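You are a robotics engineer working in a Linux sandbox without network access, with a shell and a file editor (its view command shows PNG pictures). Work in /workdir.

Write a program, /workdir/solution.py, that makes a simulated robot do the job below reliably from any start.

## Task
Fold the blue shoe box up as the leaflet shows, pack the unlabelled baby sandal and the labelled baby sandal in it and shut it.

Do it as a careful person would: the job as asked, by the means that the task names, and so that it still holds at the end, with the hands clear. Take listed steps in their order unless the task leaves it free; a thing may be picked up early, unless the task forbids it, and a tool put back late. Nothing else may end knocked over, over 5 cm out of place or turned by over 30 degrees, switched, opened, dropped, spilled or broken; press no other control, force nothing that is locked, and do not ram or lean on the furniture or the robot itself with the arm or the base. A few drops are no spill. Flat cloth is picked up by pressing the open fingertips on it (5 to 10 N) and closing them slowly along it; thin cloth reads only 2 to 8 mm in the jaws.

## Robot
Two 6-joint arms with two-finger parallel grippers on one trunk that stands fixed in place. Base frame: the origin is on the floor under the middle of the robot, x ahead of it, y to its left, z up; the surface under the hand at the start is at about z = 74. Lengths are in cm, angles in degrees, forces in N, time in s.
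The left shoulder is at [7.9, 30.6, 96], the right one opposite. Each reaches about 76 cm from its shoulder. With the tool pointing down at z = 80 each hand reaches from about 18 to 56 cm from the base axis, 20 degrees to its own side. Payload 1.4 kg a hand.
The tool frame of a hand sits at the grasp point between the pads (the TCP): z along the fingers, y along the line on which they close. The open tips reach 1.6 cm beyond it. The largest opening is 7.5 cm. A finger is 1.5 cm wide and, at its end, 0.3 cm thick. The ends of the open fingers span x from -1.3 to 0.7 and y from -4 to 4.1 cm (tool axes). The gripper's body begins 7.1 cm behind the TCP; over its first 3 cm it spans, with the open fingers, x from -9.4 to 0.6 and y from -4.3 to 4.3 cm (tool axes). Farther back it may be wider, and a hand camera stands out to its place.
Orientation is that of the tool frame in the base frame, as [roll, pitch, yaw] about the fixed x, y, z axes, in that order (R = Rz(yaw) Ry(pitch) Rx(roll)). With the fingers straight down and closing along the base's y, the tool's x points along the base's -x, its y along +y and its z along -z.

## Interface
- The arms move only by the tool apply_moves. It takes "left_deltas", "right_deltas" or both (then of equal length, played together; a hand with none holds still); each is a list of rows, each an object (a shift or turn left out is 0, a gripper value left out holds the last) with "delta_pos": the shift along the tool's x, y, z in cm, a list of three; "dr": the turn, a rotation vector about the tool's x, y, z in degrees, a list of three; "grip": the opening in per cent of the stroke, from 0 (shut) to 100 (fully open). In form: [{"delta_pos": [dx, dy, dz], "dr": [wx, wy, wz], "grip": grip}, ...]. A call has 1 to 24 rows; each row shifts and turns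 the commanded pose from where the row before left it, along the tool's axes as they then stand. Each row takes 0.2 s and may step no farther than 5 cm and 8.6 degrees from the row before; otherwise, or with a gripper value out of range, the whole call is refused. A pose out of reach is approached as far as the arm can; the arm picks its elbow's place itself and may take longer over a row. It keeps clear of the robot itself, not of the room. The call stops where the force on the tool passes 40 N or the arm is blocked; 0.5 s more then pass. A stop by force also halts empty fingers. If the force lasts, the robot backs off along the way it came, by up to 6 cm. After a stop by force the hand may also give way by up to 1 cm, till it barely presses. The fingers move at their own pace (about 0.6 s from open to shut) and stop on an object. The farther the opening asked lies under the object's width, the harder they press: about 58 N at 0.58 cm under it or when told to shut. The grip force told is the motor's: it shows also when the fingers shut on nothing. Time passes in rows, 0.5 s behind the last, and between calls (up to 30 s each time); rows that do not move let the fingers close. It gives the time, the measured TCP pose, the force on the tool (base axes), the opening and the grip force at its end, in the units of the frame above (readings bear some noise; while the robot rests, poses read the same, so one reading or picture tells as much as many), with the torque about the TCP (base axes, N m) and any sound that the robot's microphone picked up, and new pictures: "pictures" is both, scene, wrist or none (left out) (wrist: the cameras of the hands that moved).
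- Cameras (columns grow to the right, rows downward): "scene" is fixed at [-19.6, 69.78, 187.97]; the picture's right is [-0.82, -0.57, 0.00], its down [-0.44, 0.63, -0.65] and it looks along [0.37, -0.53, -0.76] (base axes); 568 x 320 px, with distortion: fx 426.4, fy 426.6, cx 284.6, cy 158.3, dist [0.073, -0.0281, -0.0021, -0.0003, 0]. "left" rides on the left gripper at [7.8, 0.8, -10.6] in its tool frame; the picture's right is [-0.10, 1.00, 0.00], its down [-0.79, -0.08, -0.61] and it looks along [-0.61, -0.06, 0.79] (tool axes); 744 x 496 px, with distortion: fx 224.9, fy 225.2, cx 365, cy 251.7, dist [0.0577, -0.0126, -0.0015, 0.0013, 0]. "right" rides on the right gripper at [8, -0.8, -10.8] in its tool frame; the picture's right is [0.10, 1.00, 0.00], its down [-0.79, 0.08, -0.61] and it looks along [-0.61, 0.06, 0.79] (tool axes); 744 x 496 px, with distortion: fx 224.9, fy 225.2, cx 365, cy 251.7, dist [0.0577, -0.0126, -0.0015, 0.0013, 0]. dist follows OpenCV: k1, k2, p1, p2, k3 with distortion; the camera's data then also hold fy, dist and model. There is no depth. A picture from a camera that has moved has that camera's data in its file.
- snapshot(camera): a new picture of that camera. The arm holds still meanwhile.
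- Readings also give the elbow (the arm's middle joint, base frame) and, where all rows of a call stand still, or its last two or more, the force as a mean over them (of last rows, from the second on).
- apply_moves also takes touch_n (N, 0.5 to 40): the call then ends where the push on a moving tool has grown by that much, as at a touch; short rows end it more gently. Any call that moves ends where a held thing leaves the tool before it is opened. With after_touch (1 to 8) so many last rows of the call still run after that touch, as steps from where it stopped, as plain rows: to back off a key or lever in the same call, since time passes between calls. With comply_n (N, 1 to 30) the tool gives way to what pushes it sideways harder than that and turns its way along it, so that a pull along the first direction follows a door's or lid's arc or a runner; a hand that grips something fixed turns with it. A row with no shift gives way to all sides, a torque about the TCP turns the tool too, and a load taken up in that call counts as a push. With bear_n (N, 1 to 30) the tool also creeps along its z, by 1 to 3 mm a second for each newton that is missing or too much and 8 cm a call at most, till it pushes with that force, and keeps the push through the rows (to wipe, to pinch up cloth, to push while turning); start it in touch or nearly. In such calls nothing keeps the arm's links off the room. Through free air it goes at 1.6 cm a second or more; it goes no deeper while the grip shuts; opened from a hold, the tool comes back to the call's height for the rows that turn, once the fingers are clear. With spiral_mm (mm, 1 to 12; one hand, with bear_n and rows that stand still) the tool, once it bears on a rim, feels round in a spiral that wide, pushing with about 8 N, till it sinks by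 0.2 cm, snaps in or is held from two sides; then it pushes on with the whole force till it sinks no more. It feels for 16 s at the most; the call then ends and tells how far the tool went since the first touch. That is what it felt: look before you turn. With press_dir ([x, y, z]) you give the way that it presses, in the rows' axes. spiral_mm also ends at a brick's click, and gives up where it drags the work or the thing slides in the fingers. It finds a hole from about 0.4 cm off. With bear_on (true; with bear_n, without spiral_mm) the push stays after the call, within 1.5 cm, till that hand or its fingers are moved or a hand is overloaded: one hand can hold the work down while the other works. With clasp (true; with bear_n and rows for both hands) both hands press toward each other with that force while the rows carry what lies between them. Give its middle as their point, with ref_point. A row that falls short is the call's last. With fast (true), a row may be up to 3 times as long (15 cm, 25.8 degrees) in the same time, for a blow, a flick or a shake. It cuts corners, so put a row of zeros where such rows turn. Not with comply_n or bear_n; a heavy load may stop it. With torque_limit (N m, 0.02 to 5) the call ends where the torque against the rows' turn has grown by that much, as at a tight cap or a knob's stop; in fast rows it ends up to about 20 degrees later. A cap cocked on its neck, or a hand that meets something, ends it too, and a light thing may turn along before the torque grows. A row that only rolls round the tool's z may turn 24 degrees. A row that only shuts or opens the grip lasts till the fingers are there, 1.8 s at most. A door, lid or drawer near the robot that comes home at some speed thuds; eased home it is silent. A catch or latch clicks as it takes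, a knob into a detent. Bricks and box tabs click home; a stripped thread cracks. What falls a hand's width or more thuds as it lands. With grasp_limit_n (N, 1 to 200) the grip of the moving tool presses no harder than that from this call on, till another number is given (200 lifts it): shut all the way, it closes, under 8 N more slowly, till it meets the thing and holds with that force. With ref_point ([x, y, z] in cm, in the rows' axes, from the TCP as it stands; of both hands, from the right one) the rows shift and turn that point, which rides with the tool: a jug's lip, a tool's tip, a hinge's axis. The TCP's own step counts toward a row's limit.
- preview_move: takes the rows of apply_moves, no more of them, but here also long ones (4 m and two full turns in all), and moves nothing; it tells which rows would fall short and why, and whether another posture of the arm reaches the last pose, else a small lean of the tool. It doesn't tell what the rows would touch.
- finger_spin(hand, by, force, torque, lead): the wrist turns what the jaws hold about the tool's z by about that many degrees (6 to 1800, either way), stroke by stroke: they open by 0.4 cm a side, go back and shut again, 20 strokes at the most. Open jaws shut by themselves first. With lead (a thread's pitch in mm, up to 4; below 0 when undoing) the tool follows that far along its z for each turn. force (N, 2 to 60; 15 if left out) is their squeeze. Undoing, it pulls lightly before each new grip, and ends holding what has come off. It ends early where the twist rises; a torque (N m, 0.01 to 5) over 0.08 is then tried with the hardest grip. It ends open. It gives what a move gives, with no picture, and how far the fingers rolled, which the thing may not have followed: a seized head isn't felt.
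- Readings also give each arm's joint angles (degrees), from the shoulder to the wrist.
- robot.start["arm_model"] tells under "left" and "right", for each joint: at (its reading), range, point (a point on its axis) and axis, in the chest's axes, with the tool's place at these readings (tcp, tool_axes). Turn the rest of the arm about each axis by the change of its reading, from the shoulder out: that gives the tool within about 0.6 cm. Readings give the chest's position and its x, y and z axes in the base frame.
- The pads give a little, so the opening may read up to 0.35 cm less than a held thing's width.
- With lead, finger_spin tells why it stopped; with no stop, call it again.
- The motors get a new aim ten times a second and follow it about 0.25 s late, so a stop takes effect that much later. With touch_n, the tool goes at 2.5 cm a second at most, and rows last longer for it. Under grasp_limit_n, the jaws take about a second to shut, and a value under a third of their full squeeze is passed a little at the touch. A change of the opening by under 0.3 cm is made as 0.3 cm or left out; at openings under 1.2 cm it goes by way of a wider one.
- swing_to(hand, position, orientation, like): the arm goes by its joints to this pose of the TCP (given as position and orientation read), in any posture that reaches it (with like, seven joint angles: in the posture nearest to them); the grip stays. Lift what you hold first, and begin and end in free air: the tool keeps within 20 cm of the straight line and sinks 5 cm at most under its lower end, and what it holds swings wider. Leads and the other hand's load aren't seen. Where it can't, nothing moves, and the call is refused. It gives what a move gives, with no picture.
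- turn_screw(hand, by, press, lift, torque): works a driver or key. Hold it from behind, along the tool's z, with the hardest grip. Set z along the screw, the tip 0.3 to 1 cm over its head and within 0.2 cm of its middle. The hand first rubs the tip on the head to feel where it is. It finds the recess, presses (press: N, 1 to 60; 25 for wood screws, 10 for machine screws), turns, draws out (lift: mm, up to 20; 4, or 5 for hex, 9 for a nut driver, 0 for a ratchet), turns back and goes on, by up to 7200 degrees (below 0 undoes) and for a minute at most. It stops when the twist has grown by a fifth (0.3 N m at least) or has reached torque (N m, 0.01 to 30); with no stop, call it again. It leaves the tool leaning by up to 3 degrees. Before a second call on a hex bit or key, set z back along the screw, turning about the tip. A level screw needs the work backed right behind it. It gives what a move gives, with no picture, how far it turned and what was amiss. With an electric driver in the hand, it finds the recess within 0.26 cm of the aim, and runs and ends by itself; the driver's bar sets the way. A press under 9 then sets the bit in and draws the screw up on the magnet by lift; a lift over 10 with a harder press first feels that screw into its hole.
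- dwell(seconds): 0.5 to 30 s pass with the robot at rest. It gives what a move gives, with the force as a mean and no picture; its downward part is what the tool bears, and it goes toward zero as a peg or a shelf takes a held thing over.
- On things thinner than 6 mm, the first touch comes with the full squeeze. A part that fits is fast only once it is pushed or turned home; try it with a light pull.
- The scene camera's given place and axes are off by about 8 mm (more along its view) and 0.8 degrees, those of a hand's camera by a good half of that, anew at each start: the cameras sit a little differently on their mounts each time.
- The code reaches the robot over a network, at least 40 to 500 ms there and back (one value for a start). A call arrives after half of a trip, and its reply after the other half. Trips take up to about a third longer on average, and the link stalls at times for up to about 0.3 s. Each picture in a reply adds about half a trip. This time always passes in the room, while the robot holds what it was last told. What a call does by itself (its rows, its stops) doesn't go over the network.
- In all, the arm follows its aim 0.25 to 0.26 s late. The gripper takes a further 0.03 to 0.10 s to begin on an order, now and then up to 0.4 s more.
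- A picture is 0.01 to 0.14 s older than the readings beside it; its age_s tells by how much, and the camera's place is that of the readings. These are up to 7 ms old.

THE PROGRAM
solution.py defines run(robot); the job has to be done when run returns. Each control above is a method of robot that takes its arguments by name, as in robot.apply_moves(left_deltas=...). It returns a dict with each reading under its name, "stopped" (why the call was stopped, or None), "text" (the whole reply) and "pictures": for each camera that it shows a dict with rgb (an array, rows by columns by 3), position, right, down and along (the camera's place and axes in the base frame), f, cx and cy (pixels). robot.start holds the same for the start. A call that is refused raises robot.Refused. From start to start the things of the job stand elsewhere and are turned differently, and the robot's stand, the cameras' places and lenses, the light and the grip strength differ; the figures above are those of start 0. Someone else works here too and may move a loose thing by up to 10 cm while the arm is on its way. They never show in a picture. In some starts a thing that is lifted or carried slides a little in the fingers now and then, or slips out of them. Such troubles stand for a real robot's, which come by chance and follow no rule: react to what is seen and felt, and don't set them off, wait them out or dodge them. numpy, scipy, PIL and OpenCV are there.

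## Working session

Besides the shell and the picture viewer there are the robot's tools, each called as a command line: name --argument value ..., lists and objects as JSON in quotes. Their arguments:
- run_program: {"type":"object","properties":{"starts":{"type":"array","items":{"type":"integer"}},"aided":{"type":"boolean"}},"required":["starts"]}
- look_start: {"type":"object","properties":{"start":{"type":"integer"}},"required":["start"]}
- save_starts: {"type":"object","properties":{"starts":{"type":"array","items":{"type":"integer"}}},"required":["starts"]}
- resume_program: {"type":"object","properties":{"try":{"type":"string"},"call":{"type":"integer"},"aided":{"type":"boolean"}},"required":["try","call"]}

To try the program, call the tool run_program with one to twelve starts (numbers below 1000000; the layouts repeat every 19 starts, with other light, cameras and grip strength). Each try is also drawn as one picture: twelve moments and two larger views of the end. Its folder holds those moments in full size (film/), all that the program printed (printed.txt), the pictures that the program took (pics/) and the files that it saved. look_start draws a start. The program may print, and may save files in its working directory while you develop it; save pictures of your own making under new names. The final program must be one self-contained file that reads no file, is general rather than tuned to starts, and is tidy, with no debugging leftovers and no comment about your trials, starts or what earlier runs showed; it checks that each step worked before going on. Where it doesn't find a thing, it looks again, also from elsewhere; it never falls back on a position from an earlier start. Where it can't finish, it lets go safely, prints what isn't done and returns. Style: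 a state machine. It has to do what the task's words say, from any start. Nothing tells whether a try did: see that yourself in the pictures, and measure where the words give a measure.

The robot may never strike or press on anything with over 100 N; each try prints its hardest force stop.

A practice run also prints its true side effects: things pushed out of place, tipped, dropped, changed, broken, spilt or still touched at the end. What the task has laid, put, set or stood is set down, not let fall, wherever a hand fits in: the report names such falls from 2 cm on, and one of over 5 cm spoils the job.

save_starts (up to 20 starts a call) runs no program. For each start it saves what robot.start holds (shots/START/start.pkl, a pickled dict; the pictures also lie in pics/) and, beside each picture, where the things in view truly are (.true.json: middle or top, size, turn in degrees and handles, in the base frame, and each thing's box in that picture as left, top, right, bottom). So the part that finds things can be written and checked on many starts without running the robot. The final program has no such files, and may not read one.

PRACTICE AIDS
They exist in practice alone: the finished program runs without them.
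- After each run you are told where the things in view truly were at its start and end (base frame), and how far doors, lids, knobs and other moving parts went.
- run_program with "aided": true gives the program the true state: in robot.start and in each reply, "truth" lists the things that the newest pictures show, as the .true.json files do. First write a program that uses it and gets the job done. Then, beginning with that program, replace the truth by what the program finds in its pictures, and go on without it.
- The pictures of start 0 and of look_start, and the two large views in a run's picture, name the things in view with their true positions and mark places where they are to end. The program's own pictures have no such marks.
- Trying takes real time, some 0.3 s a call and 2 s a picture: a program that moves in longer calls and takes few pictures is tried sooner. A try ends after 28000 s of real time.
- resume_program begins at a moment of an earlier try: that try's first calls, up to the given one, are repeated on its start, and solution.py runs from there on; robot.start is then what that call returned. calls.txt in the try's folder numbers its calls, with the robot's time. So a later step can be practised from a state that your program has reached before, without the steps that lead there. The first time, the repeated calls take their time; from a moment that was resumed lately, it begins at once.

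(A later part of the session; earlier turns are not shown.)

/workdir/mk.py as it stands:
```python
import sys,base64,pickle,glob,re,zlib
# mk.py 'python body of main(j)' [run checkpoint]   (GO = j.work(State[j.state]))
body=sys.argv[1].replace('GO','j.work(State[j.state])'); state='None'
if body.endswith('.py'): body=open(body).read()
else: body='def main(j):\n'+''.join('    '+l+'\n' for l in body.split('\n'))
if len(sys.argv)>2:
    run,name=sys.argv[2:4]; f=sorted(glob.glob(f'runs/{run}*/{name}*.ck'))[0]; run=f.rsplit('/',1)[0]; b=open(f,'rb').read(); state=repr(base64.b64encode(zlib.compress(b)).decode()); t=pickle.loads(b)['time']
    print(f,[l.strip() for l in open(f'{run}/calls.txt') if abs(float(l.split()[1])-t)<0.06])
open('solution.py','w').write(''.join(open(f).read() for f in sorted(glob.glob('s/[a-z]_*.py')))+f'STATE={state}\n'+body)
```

```bash
cd /workdir && cat s/f_hands.py s/z_dev.py
```

```text
# ---------------------------------------------------------------- where the hands work

HOME = {hand: vec(30, 40 * side, 92) for hand, side in SIDE.items()}
BEHIND_LID = vec(30, 34, 100)
WORK_PLACE, INLAND_PLACE, PACK_PLACE = vec(39.5, -12.5, 0), vec(43.5, -12.5, 0), vec(39, -9, -30)
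LOOKOUTS = (('right', vec(37, -8, 96), 20), ('right', vec(44, -24, 96), 50),
            ('left', vec(42, 12, 98), -50), ('right', vec(30, -24, 98), 0))


class Hold(NamedTuple):
    """Where the shut left fingers press the card on the table, in the box frame."""
    x: float
    y: float
    heading: float
    tilt: float = 0
    lean: float = 0


class Stroke(NamedTuple):
    """The right fingers swing an edge up about a hinge, in the box frame."""
    hinge: tuple
    edge: tuple
    heading: float
    tilt: float = 0

    @property
    def length(self):
        return np.linalg.norm(vec(*self.edge) - self.hinge)

    @property
    def out(self):
        return vec(*(vec(*self.edge) - self.hinge), 0) / self.length

    def pad(self, opening):
        """The end of the finger that is farther from the hinge, in tool axes."""
        return TIP + vec(0.6, self.out @ rot_z(self.heading)[:, 1] * opening / 2, 0)

    def axes(self, lean):
        """Tool axes with the top leaning this far toward the hinge."""
        return from_rotvec(np.cross(self.out, UP) * lean) @ facing(self.heading, self.tilt)


class Pinch(NamedTuple):
    """Where the jaws take a panel, and which way the fingers point, on the flat blank.

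    With face 1 the tool's y points up from the blank, with face -1 down.
    """
    hand: str
    panel: str
    x: float
    y: float
    way: float
    face: int
    opening: float = 5

    @property
    def axes(self):
        y, z = UP * self.face, rot_z(self.way)[:, 0]
        return np.column_stack([np.cross(y, z), y, z])


FAR_HOLD = Hold(12.3, 6.5, 70)
NEAR_PRY = Stroke((8.6, -4), (-15.3, -4), 90, 4)
NEAR_HOLD = Hold(-10.8, 4, -100, 18, 10)
FAR_SIDE = Pinch('right', 'far side', 12.6, -4, 160, 1)
RAISING = {'far side': (Hold(-3, 7, 30, 0, -20), Stroke((8.6, -4), (15.3, -4), 90, 15)),
           'near side': (Hold(1.5, 6.5, -30, 25, -21), Stroke((-8.6, -4), (-15.3, -4), 90, 15))}
EAR_HOLD = Hold(0, 35, 10)
EARS = (Pinch('right', 'near front ear', -12.9, -12.5, 0, 1),
        Pinch('right', 'far front ear', 12.9, -12.5, 180, 1),
        Pinch('right', 'far back ear', 12.9, 12.5, 190, -1),
        Pinch('right', 'near back ear', -12.9, 12.5, 0, -1))
FRONT_HOLD = Hold(-0.5, 4.5, -10, 20, -14)
FRONT = Pinch('right', 'front wall', 0, -12.4, 90, 1)
WINGS = (Pinch('left', 'far wing', 12.2, 28.8, -105, -1, 6.5),
         Pinch('left', 'near wing', -12.2, 28.8, -75, 1, 6.5))
FLAP = Pinch('left', 'flap', -2.5, 36.1, -60, -1, 7.5)
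TAUT = 1  # the flap is drawn up by this much more, so that the lid's own crease stays straight
SWAYING = 'back wall', 'lid'  # once raised, these rest at another angle after every touch
FRONT_PANELS = 'front wall', 'wall top', 'inner wall'
FRONT_STATES = [dict(zip(FRONT_PANELS, angles)) for angles in (
    (0, 0, 0), (12, 2, 0), (25, 15, 0), (50, 20, 5), (50, 28, 30), (50, 28, 57), (55, 50, 55),
    (52, 27, 72), (90, 90, 90))]
LID_POSES = [{'back wall': back, 'lid': lid} for back, lid in (
    (16, 2), (24, 2), (32, 4), (26, 16), (40, 25), (55, 30), (50, 47), (70, 47), (88, 45), (88, 65),
    (90, 90))]
LID_STATES = [{'back wall': back, 'lid': lid, 'flap': flap} for back, lid, flap in (
    (90, 90, 90), (90, 80, 90), (88, 68, 60), (88, 68, 30), (88, 58, 45),
    *((back, lid, 60) for back in range(25, 91, 13) for lid in (5, 35, 50)))]


def scan(name, angles):
    return [{name: angle} for angle in angles]


def landing(p, R, force):
    """Stops that come down gently on p and then press on it."""
    return ([(p + z * UP, R) for z in (6, 3.8, 2.4, 1.6, 1, 0.5, 0)]
            + [(p, R, -push * UP) for push in (2, 4, 7, 11, 16) if push < force]
            + [(p, R, -force * UP)])


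def backed(hand, p, R, *distances):
    """Stops at these distances behind a pose of the fingertips."""
    places = [p - R[:, 2] * distance for distance in distances]
    return [(place, within_reach(hand, place, R, margin=3)) for place in places]


def raised(hand, p, R, *heights):
    """Stops at these heights above a pose of the fingertips."""
    return [(p + z * UP, within_reach(hand, p + z * UP, R)) for z in heights]


def upright(hand, p, heading, tilt=0):
    """A stop with the tool as upright as the reach allows."""
    return p, within_reach(hand, p, facing(heading, tilt))


# ---------------------------------------------------------------- looking and moving about

class Workplace:
    """What is known of the arms and the box, and the moves that all steps share."""

    def __init__(self, robot):
        self.arms = Arms(robot)
        self.calibration = Calibration(self.arms)
        self.box = Box(*WORK_PLACE, self.calibration.table)
        self.held = None  # the pose of the left fingers while they press the blank down
        self.tray = None  # where the right hand has the tray while it grips the front wall
        self.taken = None  # the hand that carries a sandal, and where that lay

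    def view(self, hand):
        rgb, _ = self.arms.picture(hand)
        return View(rgb, self.calibration.camera(hand, self.arms.joints(hand)))

    def fit(self, view, angles, place=None, loose=()):
        """Fits the box to a view, from its known place or from another."""
        box = self.box if place is None else Box(*place, self.level(0))
        camera = view.camera.within(box.origin, box.axes)
        swing = np.r_[np.radians(np.cross(UP, camera.p)), UP] * 4
        shift = 1.5 if self.tray is None else 0.5
        calibrated = bool(self.calibration.views)
        spread = vec(shift, shift, 0.3, 0.5, 0.5, 0.1) if calibrated else vec(3, 3, 3, 5, 5, 1)
        slack = {name: 3 for name in HINGES if angles[name]}
        slack.update(dict.fromkeys(SWAYING if angles['back wall'] else (), 5))
        slack.update(dict.fromkeys(loose, 8))
        return Fit(view, camera, angles, np.diag(spread ** 2) + np.outer(swing, swing), slack,
                   NEAR_REACHES if place is None else FAR_REACHES)

    def adopt(self, hand, view, fit):
        """Places the box so that it lies to the fingertips as the fit says."""
        box, tip, turn = self.box, self.arms.at(hand), fit.camera.R @ view.camera.R.T
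        box.yaw = bearing(turn[0])
        box.origin[:2] = (tip - box.axes @ (fit.camera.p + turn @ (tip - view.camera.p)))[:2]
        if box.angles['back wall']:
            box.angles.update({name: fit.angles[name] for name in SWAYING})

    def look(self, hand, *scans):
        """Updates the box's place from a new picture; each scan lists guesses at hinge angles."""
        view, angles = self.view(hand), dict(self.box.angles)
        back = angles['back wall']
        fit = max((self.fit(view, {**angles, 'back wall': back + more})
                   for more in ((0, -9, 9) if back else (0,))), key=score_of)
        for guesses in scans:
            fit = max((self.fit(view, {**angles, **guess}, loose=guess) for guess in guesses),
                      key=score_of)
            angles.update({name: fit.angles[name] for name in guesses[0]})
        self.seen(hand, fit, angles, scans)
        if fit.good:
            self.box.angles = angles
            self.adopt(hand, view, fit)
        require(fit.good or (not scans and (self.held or self.tray is not None)),
                'the box is not where it was')
        return view

    def locate(self, yaws):
        """Searches the table for the box, from one lookout after another."""
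        views, box = [View(*self.arms.picture('scene'))], self.box
        guesses = (LID_POSES if box.angles['back wall'] else
                   FRONT_STATES if box.angles['front wall'] else [{}])
        for hand, p, heading in LOOKOUTS:
            self.arms.travel(hand, *upright(hand, p, heading, 12), height=self.clearance(),
                             grip=7.5, rest=2)
            views.append(self.view(hand))
            fits = []
            for guess in guesses:
                angles = {**box.angles, **guess}
                places = best_places(views, angles, self.level(0), np.arange(22, 66, 2),
                                     np.arange(-36, 20, 2), yaws)
                turned = [place for place in places if abs(wrap(place[2] - places[0][2])) > 90]
                fits += [self.fit(views[-1], angles, place) for place in places[:3] + turned[:3]]
            fit = max(fits, key=score_of)
            self.seen(hand, fit, fit.angles, None)
            if fit.sure:
                self.adopt(hand, views[-1], fit)
            self.go_home(hand)
            if fit.sure:
                return
        raise Trouble('the box is nowhere to be seen')

    def survey(self):
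        """Calibrates both arms on the flat blank."""
        arms, calibration, box = self.arms, self.calibration, self.box
        calibration.places.append(box.place)
        for hand in SIDE:
            for along, height, tilt, roll in ((8, 19, 5, 0), (8, 12, 20, 60), (0, 10, 10, -60),
                                              (16, 10, 0, 10)):
                p = box.at(0, along, height)
                away = rot_z(outward(hand, p))[:, 0]
                R = facing(outward(hand, p), tilt) @ rot_z(-roll)
                for p in p + np.outer(range(7, -20, -1), away):
                    if p[0] < 54 and joint_margin(inverse(hand, p - R @ TIP, R)) > 5:
                        break
                arms.travel(hand, p, R, grip=7.5, rest=2)
                calibration.add_view(hand, arms.joints(hand), arms.picture(hand)[0])
            self.go_home(hand)
        require(calibration.solve(), 'the views of the blank do not agree')
        arms.offset = {hand: calibration.errors[hand][:6] for hand in SIDE}
        self.box = Box(*calibration.places[-1], calibration.table)

    def box_near(self, place, tolerance):
        return np.all(abs(self.box.place - place) < tolerance)

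    def level(self, height):
        return self.box.origin[2] + height

    def clearance(self):
        """The height at which fingertips pass over the box."""
        return self.level(max(self.box.top() + 3.5, 10))

    def go_home(self, hand):
        height = self.clearance() if hand == 'left' else 0
        self.arms.travel(hand, HOME[hand], DOWN, height=max(height, self.level(14)))
        if hand in self.arms.adrift:
            self.arms.swing(hand, HOME[hand], DOWN)

    def go_behind_lid(self):
        self.arms.travel('left', *upright('left', BEHIND_LID, 0))

    def pose(self, hand, p, heading, tilt=0, lean=0):
        """Tool axes with a heading in the box frame, tilted further where the reach needs it."""
        return within_reach(hand, p, facing(self.box.yaw + heading, tilt, lean))

    def hover(self, hand, x, y, z, heading, tilt=0, lean=0, grip=7.5):
        p = self.box.at(x, y, z)
        self.arms.travel(hand, p, self.pose(hand, p, heading, tilt, lean),
                         height=min(self.clearance(), p[2]), grip=grip, rest=2)

    def overview(self, *scans):
        self.hover('right', 3, -1, 16, 10, 5)
        self.look('right', *scans)

    def withdraw(self, hand):
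        """Opens the jaws a little and draws the hand back along its fingers."""
        arms = self.arms
        arms.follow(hand, backed(hand, arms.at(hand), arms.axes(hand), 0, 0, 0, 3, 6, 8),
                    grip=arms.width[hand] + 3, grasp_limit_n=200)

# ---------------------------------------------------------------- development only
import pickle, base64, sys, traceback, zlib
np.set_printoptions(precision=1, suppress=True, linewidth=170)
_LOG = open('log.txt', 'w')
def log(*a):
    _LOG.write(' '.join(str(x) for x in a) + '\n'); _LOG.flush()
def fmt(v): return '(' + ' '.join('%.1f' % x for x in v) + ')'
def short(k): return ''.join(w[0] for w in k.split()).upper() if k not in ('far wing', 'flap') else {'far wing': 'FWi', 'flap': 'FL'}[k]
def fang(A): return ' '.join('%s=%.0f' % (short(k), v) for k, v in A.items() if abs(v) > 1.9)
class Halt(Exception): pass
class Spy:
    def __init__(s, robot):
        s.r = robot; s.start = robot.start; s.Refused = robot.Refused; s.things = {}; s.n = 0; s.time = 0; s.absorb(robot.start)
    def absorb(s, r):
        s.last = r; s.time = r.get('time', s.time)
        for t in r.get('truth', []): s.things[t['name']] = t
        if r.get('stopped') or any('reach' in k for k in r): log('!! STOP', r['time'], r['stopped'], [str(r[k])[-160:] for k in r if 'reach' in k], where())
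        for k in r if 'time' in r else ():
            if not k.startswith(('left_', 'right_', 'chest', 'stop', 'left joints', 'right joints')) and k not in ('time', 'stopped', 'text', 'pictures', 'truth', 'arm_model'): log('!! KEY', r.get('time'), k, str(r[k])[:110], where(1))
        return r
    def __getattr__(s, name):
        def call(**k):
            s.n += 1
            return s.absorb(getattr(s.r, name)(**k))
        return call
def where(n=3):
    f = sys._getframe(); o = []
    while f:
        if isinstance(f.f_locals.get('self'), Job) and f.f_code.co_name != 'work': o.append(f.f_code.co_name + ':' + str(f.f_lineno))
        f = f.f_back
    return '<'.join(o[:n])
def plain(x):
    if isinstance(x, Camera): return ('CAM', x.__dict__)
    if type(x) in (list, tuple): return type(x)(plain(v) for v in x)
    if type(x) is dict: return {k: plain(v) for k, v in x.items()}
    return x
def rich(x):
    if type(x) is tuple and len(x) == 2 and type(x[0]) is str and x[0] == 'CAM': return Camera(**x[1])
    if type(x) in (list, tuple): return type(x)(rich(v) for v in x)
    if type(x) is dict: return {k: rich(v) for k, v in x.items()}
    return x
class Dev(Job):
    limit, until, troubles, k, c, count, state = 3, None, 0, 0, 0, 0, None
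    def true_angles(s):
        A = {}
        for n, t in s.arms.robot.things.items():
            if 'now' in t and 'shoe box' in n:
                n = n.replace('blue shoe box ', '').replace('lid ', '')
                a, b = ('far', 'near') if s.arms.mirrored else ('near', 'far')
                A[n.replace('left', a).replace('right', b)] = t['now']
        return A
    def true_box(s):
        b = s.arms.robot.things.get('blue shoe box')
        if b is None: return None
        x, y, z = b['centre']
        return vec(x, -y, wrap(180 - b['yaw']), b['tilt']) if s.arms.mirrored else vec(x, y, b['yaw'], b['tilt'])
    def true_sandals(s):
        m = -1 if s.arms.mirrored else 1
        return ' '.join(n[0].upper() + fmt([t['centre'][0], m * t['centre'][1], t['centre'][2] - 74, wrap(m * (t['yaw'] + 90), 180), t.get('tilt', 0)]) for n, t in s.arms.robot.things.items() if n.endswith('baby sandal'))
    def note(s, tag, hand=None, point=TIP, every=1, sandals=False):
        s.count += 1
        if s.count % every: return
        a = s.arms; t = s.true_box(); o = ['##', tag, a.robot.time]
        if hand:
            p, R = a.true_pose(hand, a.sent[hand])
            o += [hand[0], fmt(a.at(hand, point) - 74 * UP if sandals else s.box.local(a.at(hand, point))), 'lag', fmt(s.box.axes.T @ (p + R @ point - a.at(hand, point))), 'w', a.width[hand]]
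        log(*o, '' if t is None else fmt(t), s.true_sandals() if sandals else fang(s.true_angles()))
        if tag.startswith('TROUBLE'):
            log('   at', ' < '.join('%s:%d' % (f.name, f.lineno) for f in traceback.extract_tb(sys.exc_info()[2])[::-1][:5]))
            if not DRY: s.arms.picture('scene')
            s.troubles += 1
            if s.troubles >= s.limit: raise Halt()
    def view(s, hand):
        v = Job.view(s, hand)
        if not DRY:
            s.k += 1
            pickle.dump(dict(hand=hand, rgb=v.rgb, cam=v.camera.__dict__, box=dict(s.box.__dict__), true=s.true_box(), angles=s.true_angles(), things=s.arms.robot.things, mirrored=s.arms.mirrored,
                             pose={h: (s.arms.at(h, 0 * TIP), s.arms.axes(h), s.arms.width[h]) for h in SIDE}, time=s.arms.robot.time, where=where()), open('view%03d.pkl' % s.k, 'wb'))
        return v
    def seen(s, hand, fit, angles, scans):
        t, T = s.true_box(), s.true_angles(); s.pending = ['look', s.k, hand[0], s.arms.robot.time, '%d/%d e%.1f' % (getattr(fit, 'count', 0), getattr(fit, 'wrong', 0), getattr(fit, 'error', 9)), '' if fit.good else 'BAD']
        s.pending += [fang({k: v for k, v in angles.items() if any(k in g[0] for g in scans)})] if type(scans) is tuple else [] if scans is None else [' '.join('%.2f%s' % (a, fmt(b)) for a, b in scans)]
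        s.pending += ['| dA', fang({k: angles[k] - T[k] for k in T if abs(angles[k] - T[k]) > 4})] if T else []
        if not fit.good: log(*s.pending, '' if t is None else fmt(t)); s.pending = None
    def adopt(s, hand, view, fit):
        Job.adopt(s, hand, view, fit); t = s.true_box()
        log(*s.pending, 'box', fmt(s.box.place), '' if t is None else 'err ' + fmt(s.box.place - t[:3]))
    def survey(s):
        try: Job.survey(s)
        finally:
            c = s.calibration; t = s.true_box()
            log('calib', len(c.views), getattr(c, 'residuals', None), '%.2f' % c.table, fmt(s.box.place), '' if t is None else 'err ' + fmt(s.box.place - t[:3]))
    def save(s, name, lost=False):
        if isinstance(name, State):
            s.state = name.name; name = name.name.lower()
            if s.until == s.state: s.until = None; s.save(name); raise Halt()
        s.c += 1; name = '%s%d' % (name, s.c)
        log('CHECKPOINT', name, s.arms.robot.time, 'lost' * lost)
        c = dict(s.calibration.__dict__); c['brightest'] = {h: b.copy() for h, b in (c['brightest'] or {}).items()}
        for b in c['brightest'].values(): b[:190] = 0; b[340:] = 0; b[:, :230] = 0; b[:, 520:] = 0
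        if len(c['places']) > 1 and s.state != 'LAY_OUT': c['brightest'] = {}
        rest = {k: v for k, v in s.__dict__.items() if k in ('held', 'tray', 'taken', 'state', 'c') or k not in ('arms', 'calibration', 'box', 'pending', 'k', 'count', 'troubles', 'limit', 'until')}
        pickle.dump(dict(arms={k: v for k, v in s.arms.__dict__.items() if k not in ('robot', 'reply', 'read', 'width')}, cal=plain(c), box=s.box.__dict__, rest=rest, things=s.arms.robot.things, time=s.arms.robot.time, lost=lost), open(name + '.ck', 'wb'))
    def load(s, robot, d):
        s.arms = Arms(robot); s.arms.__dict__.update(d['arms']); s.arms.take(robot.start); s.__dict__.update(d['rest'])
        robot.things = {**d['things'], **robot.things}; robot.time = d['time']
        s.calibration = Calibration.__new__(Calibration); s.calibration.__dict__.update(rich(d['cal']))
        s.box = Box(0, 0, 0, 74); s.box.__dict__.update(d['box'])
DRY = None
def run(robot):
    robot = Spy(robot)
    if STATE: j = Dev.__new__(Dev); j.load(robot, pickle.loads(zlib.decompress(base64.b64decode(STATE))))
    else: j = Dev(robot); j.state = 'SEARCH'
    globals()['JOB'] = j
    try: main(j); log('END', robot.time, robot.n, 'calls', j.troubles, 'troubles', fang(j.true_angles()))
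    except Halt: log('HALT', robot.time, fang(j.true_angles()))
    except Exception:
        log('!! EXC', traceback.format_exc()[-700:])
        if DRY: raise
```

```bash
cd /workdir && python3 mk.py 'j.limit=6; GO' && tail -5 solution.py
```

```text
        log('!! EXC', traceback.format_exc()[-700:])
        if DRY: raise
STATE=None
def main(j):
    j.limit=6; j.work(State[j.state])
```

run_program --starts '[18,0,2,6]' --aided true

```text
start 18: the program ran to its end; ended at 1096 s after 448 calls; force stops 0; side effects: none; picture: runs/094_start18/film.png
truly, at the start (base frame, cm): blue shoe box middle [54.3, -14.0, 74.1], turned 24.0 degrees; unlabelled baby sandal middle [50.0, 33.0, 76.6], turned -122.0 degrees; blue shoe box inside top [54.3, -13.8, 74.2], turned 24.0 degrees; labelled baby sandal middle [42.4, -40.0, 76.6], turned -80.0 degrees; folded child t-shirt middle [50.1, 60.8, 79.1], turned -90.0 degrees; folded child t-shirt middle [50.3, 61.5, 77.1], turned -89.0 degrees; blue shoe box lid flap middle [39.5, 18.7, 74.1], turned to 0.0 degrees (shut 90.0, open 0.0); folded child t-shirt middle [49.1, 60.9, 75.0], turned -91.0 degrees; top drawer cabinet drawer middle [-10.0, -65.1, 87.2], slid to 0.0 (shut 0.0, open 37.5); blue shoe box left front ear middle [48.3, -29.6, 74.1], turned to -0.0 degrees (shut 90.0, open 0.0)
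truly, at the end (base frame, cm): blue shoe box wall top middle [35.1, -18.0, 80.8], turned to 87.3 degrees (shut 90.0, open 0.0); blue shoe box front wall middle [35.0, -18.2, 77.5], turned to 89.6 degrees (shut 90.0, open 0.0); blue shoe box inner wall middle [35.2, -17.7, 77.5], turned to 92.0 degrees (shut 90.0, open 0.0); blue shoe box lid flap middle [35.4, -17.3, 77.7], turned to 88.1 degrees (shut 90.0, open 0.0); folded child t-shirt middle [50.1, 60.8, 79.1], turned -90.0 degrees; folded child t-shirt middle [50.3, 61.5, 77.1], turned -89.0 degrees; folded child t-shirt middle [49.1, 60.9, 75.0], turned -91.0 degrees; blue shoe box lid middle [39.4, -9.6, 80.7], turned to 91.9 degrees (shut 90.0, open 0.0); blue shoe box right lid wing middle [46.6, -13.8, 78.1], turned to 88.5 degrees (shut 90.0, open 0.0); blue shoe box right side middle [46.8, -14.1, 77.5], turned to 89.3 degrees (shut 90.0, open 0.0); blue shoe box left lid wing middle [31.8, -6.1, 78.1], turned to 88.5 degrees (shut 90.0, open 0.0); blue shoe box left side middle [31.4, -6.2, 77.5], turned to 89.3 degrees (shut 90.0, open 0.0); blue shoe box back wall middle [43.3, -2.0, 77.5], turned to 88.5 degrees (shut 90.0, open 0.0)
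truly, parts that move: blue shoe box lid flap turns from 90 (shut) to 0 (open) degrees: 0 at the start, -5 to 115.9 on the way, 88.1 at the end; top drawer cabinet drawer slides from 0 (shut) to 375 (open) mm: 0 at the start, 0 to 0 on the way, 0 at the end; blue shoe box left front ear turns from 90 (shut) to 0 (open) degrees: -0 at the start, -3.9 to 147.1 on the way, 89.6 at the end; blue shoe box lid turns from 90 (shut) to 0 (open) degrees: -0 at the start, -2.2 to 91.9 on the way, 91.9 at the end; blue shoe box right lid wing turns from 90 (shut) to 0 (open) degrees: 0 at the start, 0 to 145 on the way, 88.5 at the end; blue shoe box left lid wing turns from 90 (shut) to 0 (open) degrees: 0 at the start, -0.1 to 145.9 on the way, 88.5 at the end; blue shoe box left side turns from 90 (shut) to 0 (open) degrees: -0 at the start, -3.4 to 137.9 on the way, 89.3 at the end; blue shoe box front wall turns from 90 (shut) to 0 (open) degrees: -0 at the start, -0.7 to 91.1 on the way, 89.6 at the end
folding the near side up: the near side lies flat again
The sandals are packed and the box is shut.

start 0: the program ran to its end; ended at 1055 s after 419 calls; force stops 0; side effects: none; picture: runs/094_start0/film.png
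truly, at the start (base frame, cm): blue shoe box middle [31.4, -10.7, 74.1], turned 16.0 degrees; unlabelled baby sandal middle [35.3, 29.6, 76.6], turned 50.0 degrees; blue shoe box inside top [31.4, -10.6, 74.2], turned 16.0 degrees; labelled baby sandal middle [31.6, -47.9, 76.6], turned -98.0 degrees; blue shoe box inner wall middle [36.9, -29.5, 74.1], turned to -0.0 degrees (shut 90.0, open 0.0); blue shoe box wall top middle [35.9, -26.1, 74.1], turned to -0.0 degrees (shut 90.0, open 0.0); folded child t-shirt middle [35.1, 55.8, 79.1], turned -90.0 degrees; blue shoe box front wall middle [34.9, -22.6, 74.1], turned to -0.0 degrees (shut 90.0, open 0.0); folded child t-shirt middle [35.3, 56.5, 77.1], turned -89.0 degrees; folded child t-shirt middle [34.1, 55.9, 75.0], turned -91.0 degrees; blue shoe box left front ear middle [23.2, -25.3, 74.1], turned to -0.0 degrees (shut 90.0, open 0.0); blue shoe box right front ear middle [46.1, -18.7, 74.1], turned to -0.0 degrees (shut 90.0, open 0.0); blue shoe box lid flap middle [21.5, 23.7, 74.1], turned to 0.0 degrees (shut 90.0, open 0.0); blue shoe box left side middle [19.9, -14.0, 74.1], turned to -0.0 degrees (shut 90.0, open 0.0); blue shoe box right side middle [42.9, -7.4, 74.1], turned to -0.0 degrees (shut 90.0, open 0.0); blue shoe box right lid wing middle [35.0, 16.1, 74.1], turned to 0.0 degrees (shut 90.0, open 0.0)
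truly, at the end (base frame, cm): folded child t-shirt middle [35.1, 55.8, 79.1], turned -90.0 degrees; folded child t-shirt middle [35.3, 56.5, 77.1], turned -89.0 degrees; folded child t-shirt middle [34.1, 55.9, 75.0], turned -91.0 degrees; blue shoe box wall top middle [34.5, -17.2, 80.8], turned to 87.6 degrees (shut 90.0, open 0.0); blue shoe box front wall middle [34.4, -17.5, 77.5], turned to 89.6 degrees (shut 90.0, open 0.0); blue shoe box inner wall middle [34.7, -16.9, 77.5], turned to 91.7 degrees (shut 90.0, open 0.0); blue shoe box lid middle [38.7, -8.8, 80.6], turned to 92.8 degrees (shut 90.0, open 0.0); blue shoe box right lid wing middle [45.9, -12.8, 77.9], turned to 88.5 degrees (shut 90.0, open 0.0); blue shoe box right side middle [46.2, -13.2, 77.5], turned to 89.5 degrees (shut 90.0, open 0.0); blue shoe box left lid wing middle [31.1, -5.5, 77.9], turned to 88.5 degrees (shut 90.0, open 0.0); blue shoe box left side middle [30.6, -5.5, 77.5], turned to 89.4 degrees (shut 90.0, open 0.0); blue shoe box back wall middle [42.4, -1.1, 77.5], turned to 88.6 degrees (shut 90.0, open 0.0)
truly, parts that move: blue shoe box inner wall turns from 90 (shut) to 0 (open) degrees: -0 at the start, -0 to 124.5 on the way, 91.7 at the end; blue shoe box wall top turns from 90 (shut) to 0 (open) degrees: -0 at the start, -0 to 91.4 on the way, 87.6 at the end; blue shoe box front wall turns from 90 (shut) to 0 (open) degrees: -0 at the start, -1.3 to 92.2 on the way, 89.6 at the end; blue shoe box left front ear turns from 90 (shut) to 0 (open) degrees: -0 at the start, -8.9 to 145.4 on the way, 89.6 at the end; blue shoe box right front ear turns from 90 (shut) to 0 (open) degrees: -0 at the start, -26.7 to 139.7 on the way, 89.6 at the end; blue shoe box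 lid flap turns from 90 (shut) to 0 (open) degrees: 0 at the start, -5 to 115.9 on the way, 87.3 at the end; blue shoe box left side turns from 90 (shut) to 0 (open) degrees: -0 at the start, -0 to 140.7 on the way, 89.4 at the end; blue shoe box right side turns from 90 (shut) to 0 (open) degrees: -0 at the start, -0 to 147.4 on the way, 89.5 at the end
The sandals are packed and the box is shut.

start 2: the program ran to its end; ended at 1106 s after 528 calls; force stops 0; side effects: bx l is still touched; picture: runs/094_start2/film.png
truly, at the start (base frame, cm): blue shoe box middle [51.6, -4.5, 74.1], turned 162.0 degrees; unlabelled baby sandal middle [55.6, 26.7, 76.6], turned 70.0 degrees; blue shoe box inside top [51.6, -4.7, 74.2], turned 162.0 degrees; labelled baby sandal middle [35.8, -53.9, 76.6], turned -31.0 degrees; folded child t-shirt middle [45.1, 55.8, 79.1], turned -90.0 degrees; folded child t-shirt middle [45.3, 56.5, 77.1], turned -89.0 degrees; folded child t-shirt middle [44.1, 55.9, 75.0], turned -91.0 degrees; blue shoe box lid flap middle [40.7, -38.7, 74.1], turned to 0.0 degrees (shut 90.0, open 0.0); blue shoe box right lid wing middle [33.7, -24.8, 74.1], turned to 0.0 degrees (shut 90.0, open 0.0); blue shoe box lid middle [44.2, -27.7, 74.1], turned to -0.0 degrees (shut 90.0, open 0.0); blue shoe box right front ear middle [43.8, 10.3, 74.1], turned to -0.0 degrees (shut 90.0, open 0.0); blue shoe box left lid wing middle [54.4, -31.4, 74.1], turned to -0.0 degrees (shut 90.0, open 0.0); top drawer cabinet drawer middle [-15.0, -70.1, 87.2], slid to 0.0 (shut 0.0, open 37.5)
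truly, at the end (base frame, cm): blue shoe box middle [34.2, 5.9, 74.1], turned -152.0 degrees; unlabelled baby sandal middle [40.5, 5.5, 84.8], turned 120.0 degrees; blue shoe box inside top [34.2, 5.8, 74.2], turned -152.0 degrees; labelled baby sandal middle [35.8, -53.9, 76.6], turned -31.0 degrees; blue shoe box left side middle [41.8, 10.0, 77.5], turned to 89.4 degrees (shut 90.0, open 0.0); blue shoe box left back ear middle [43.3, 0.8, 77.5], turned to 88.5 degrees (shut 90.0, open 0.0); blue shoe box wall top middle [30.1, 13.7, 80.8], turned to 84.5 degrees (shut 90.0, open 0.0); blue shoe box back wall middle [39.8, -4.7, 75.7], turned to 27.8 degrees (shut 90.0, open 0.0); blue shoe box right back ear middle [33.3, -4.6, 77.5], turned to 87.1 degrees (shut 90.0, open 0.0); blue shoe box inner wall middle [30.2, 13.4, 77.5], turned to 94.9 degrees (shut 90.0, open 0.0); blue shoe box front wall middle [29.9, 14.0, 77.5], turned to 89.6 degrees (shut 90.0, open 0.0); blue shoe box right side middle [26.5, 1.9, 77.5], turned to 89.1 degrees (shut 90.0, open 0.0); blue shoe box left lid wing middle [51.8, -9.6, 83.5], turned to 86.0 degrees (shut 90.0, open 0.0); blue shoe box lid middle [44.8, -14.2, 81.0], turned to -2.0 degrees (shut 90.0, open 0.0); blue shoe box right lid wing middle [37.0, -17.4, 83.5], turned to 86.4 degrees (shut 90.0, open 0.0); blue shoe box lid flap middle [48.3, -20.9, 87.6], turned to 66.2 degrees (shut 90.0, open 0.0)
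truly, parts that move: blue shoe box lid flap turns from 90 (shut) to 0 (open) degrees: 0 at the start, -5.4 to 117.8 on the way, 66.2 at the end; blue shoe box right lid wing turns from 90 (shut) to 0 (open) degrees: 0 at the start, -0.1 to 145.7 on the way, 86.4 at the end; blue shoe box lid turns from 90 (shut) to 0 (open) degrees: -0 at the start, -8.2 to 10 on the way, -2 at the end; blue shoe box right front ear turns from 90 (shut) to 0 (open) degrees: -0 at the start, -1.8 to 147.2 on the way, 89.6 at the end; blue shoe box left lid wing turns from 90 (shut) to 0 (open) degrees: -0 at the start, -0 to 145.4 on the way, 86 at the end; top drawer cabinet drawer slides from 0 (shut) to 375 (open) mm: 0 at the start, 0 to 0 on the way, 0 at the end; blue shoe box inner wall turns from 90 (shut) to 0 (open) degrees: 0 at the start, 0 to 126.1 on the way, 94.9 at the end; blue shoe box wall top turns from 90 (shut) to 0 (open) degrees: -0 at the start, -0 to 90.6 on the way, 84.5 at the end
packing the sandals: the box is not where it was
packing the sandals: the box is not where it was
packing the sandals: no sandal lies well between the jaws
packing the sandals: the box is not where it was
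packing the sandals: the box is not where it was
packing the sandals: the box is not where it was

start 6: the program ran to its end; ended at 1061 s after 425 calls; force stops 0; side effects: none; picture: runs/094_start6/film.png
truly, at the start (base frame, cm): blue shoe box middle [38.1, -13.6, 74.1], turned -28.0 degrees; unlabelled baby sandal middle [48.8, 32.5, 76.6], turned -41.0 degrees; blue shoe box inside top [38.2, -13.5, 74.2], turned -28.0 degrees; labelled baby sandal middle [43.8, -46.7, 76.6], turned -117.0 degrees; folded child t-shirt middle [40.1, 60.8, 79.1], turned -90.0 degrees; folded child t-shirt middle [40.3, 61.5, 77.1], turned -89.0 degrees; folded child t-shirt middle [39.1, 60.9, 75.0], turned -91.0 degrees; tape dispenser middle [-2.0, -73.0, 99.6], turned -160.0 degrees; blue shoe box inner wall middle [29.0, -30.9, 74.1], turned to -0.0 degrees (shut 90.0, open 0.0); blue shoe box left lid wing middle [40.0, 13.4, 74.1], turned to -0.0 degrees (shut 90.0, open 0.0); blue shoe box wall top middle [30.7, -27.8, 74.1], turned to -0.0 degrees (shut 90.0, open 0.0); blue shoe box front wall middle [32.4, -24.6, 74.1], turned to -0.0 degrees (shut 90.0, open 0.0); blue shoe box lid flap middle [54.8, 18.1, 74.1], turned to 0.0 degrees (shut 90.0, open 0.0); blue shoe box right front ear middle [43.2, -29.5, 74.1], turned to -0.0 degrees (shut 90.0, open 0.0); blue shoe box left front ear middle [22.1, -18.4, 74.1], turned to -0.0 degrees (shut 90.0, open 0.0); marker pen middle [-20.0, -65.0, 96.9], turned -70.0 degrees
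truly, at the end (base frame, cm): blue shoe box wall top middle [33.9, -18.6, 80.8], turned to 86.9 degrees (shut 90.0, open 0.0); folded child t-shirt middle [40.1, 60.8, 79.1], turned -90.0 degrees; blue shoe box front wall middle [33.8, -18.8, 77.5], turned to 89.6 degrees (shut 90.0, open 0.0); blue shoe box inner wall middle [34.1, -18.3, 77.5], turned to 92.5 degrees (shut 90.0, open 0.0); blue shoe box lid flap middle [34.2, -18.0, 77.6], turned to 87.6 degrees (shut 90.0, open 0.0); folded child t-shirt middle [40.3, 61.5, 77.1], turned -89.0 degrees; folded child t-shirt middle [39.1, 60.9, 75.0], turned -91.0 degrees; blue shoe box lid middle [38.5, -10.4, 80.6], turned to 92.4 degrees (shut 90.0, open 0.0); blue shoe box right lid wing middle [45.6, -14.8, 78.0], turned to 88.5 degrees (shut 90.0, open 0.0); blue shoe box right side middle [45.8, -15.2, 77.5], turned to 89.4 degrees (shut 90.0, open 0.0); blue shoe box left lid wing middle [31.1, -6.7, 78.0], turned to 88.5 degrees (shut 90.0, open 0.0); blue shoe box left side middle [30.7, -6.7, 77.5], turned to 89.4 degrees (shut 90.0, open 0.0); blue shoe box back wall middle [42.7, -3.0, 77.5], turned to 88.5 degrees (shut 90.0, open 0.0)
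truly, parts that move: blue shoe box inner wall turns from 90 (shut) to 0 (open) degrees: -0 at the start, -0 to 124.2 on the way, 92.5 at the end; blue shoe box left lid wing turns from 90 (shut) to 0 (open) degrees: -0 at the start, -0 to 145.2 on the way, 88.5 at the end; blue shoe box wall top turns from 90 (shut) to 0 (open) degrees: -0 at the start, -0 to 91.1 on the way, 86.9 at the end; blue shoe box front wall turns from 90 (shut) to 0 (open) degrees: -0 at the start, -1.4 to 92.1 on the way, 89.6 at the end; blue shoe box lid flap turns from 90 (shut) to 0 (open) degrees: 0 at the start, -4.5 to 116.1 on the way, 87.6 at the end; blue shoe box right front ear turns from 90 (shut) to 0 (open) degrees: -0 at the start, -27.1 to 140.8 on the way, 89.6 at the end; blue shoe box left front ear turns from 90 (shut) to 0 (open) degrees: -0 at the start, -10.3 to 146.6 on the way, 89.6 at the end; blue shoe box lid turns from 90 (shut) to 0 (open) degrees: -0 at the start, -2.6 to 92.4 on the way, 92.4 at the end
laying the blank out: the jaws missed a sandal
The sandals are packed and the box is shut.
```

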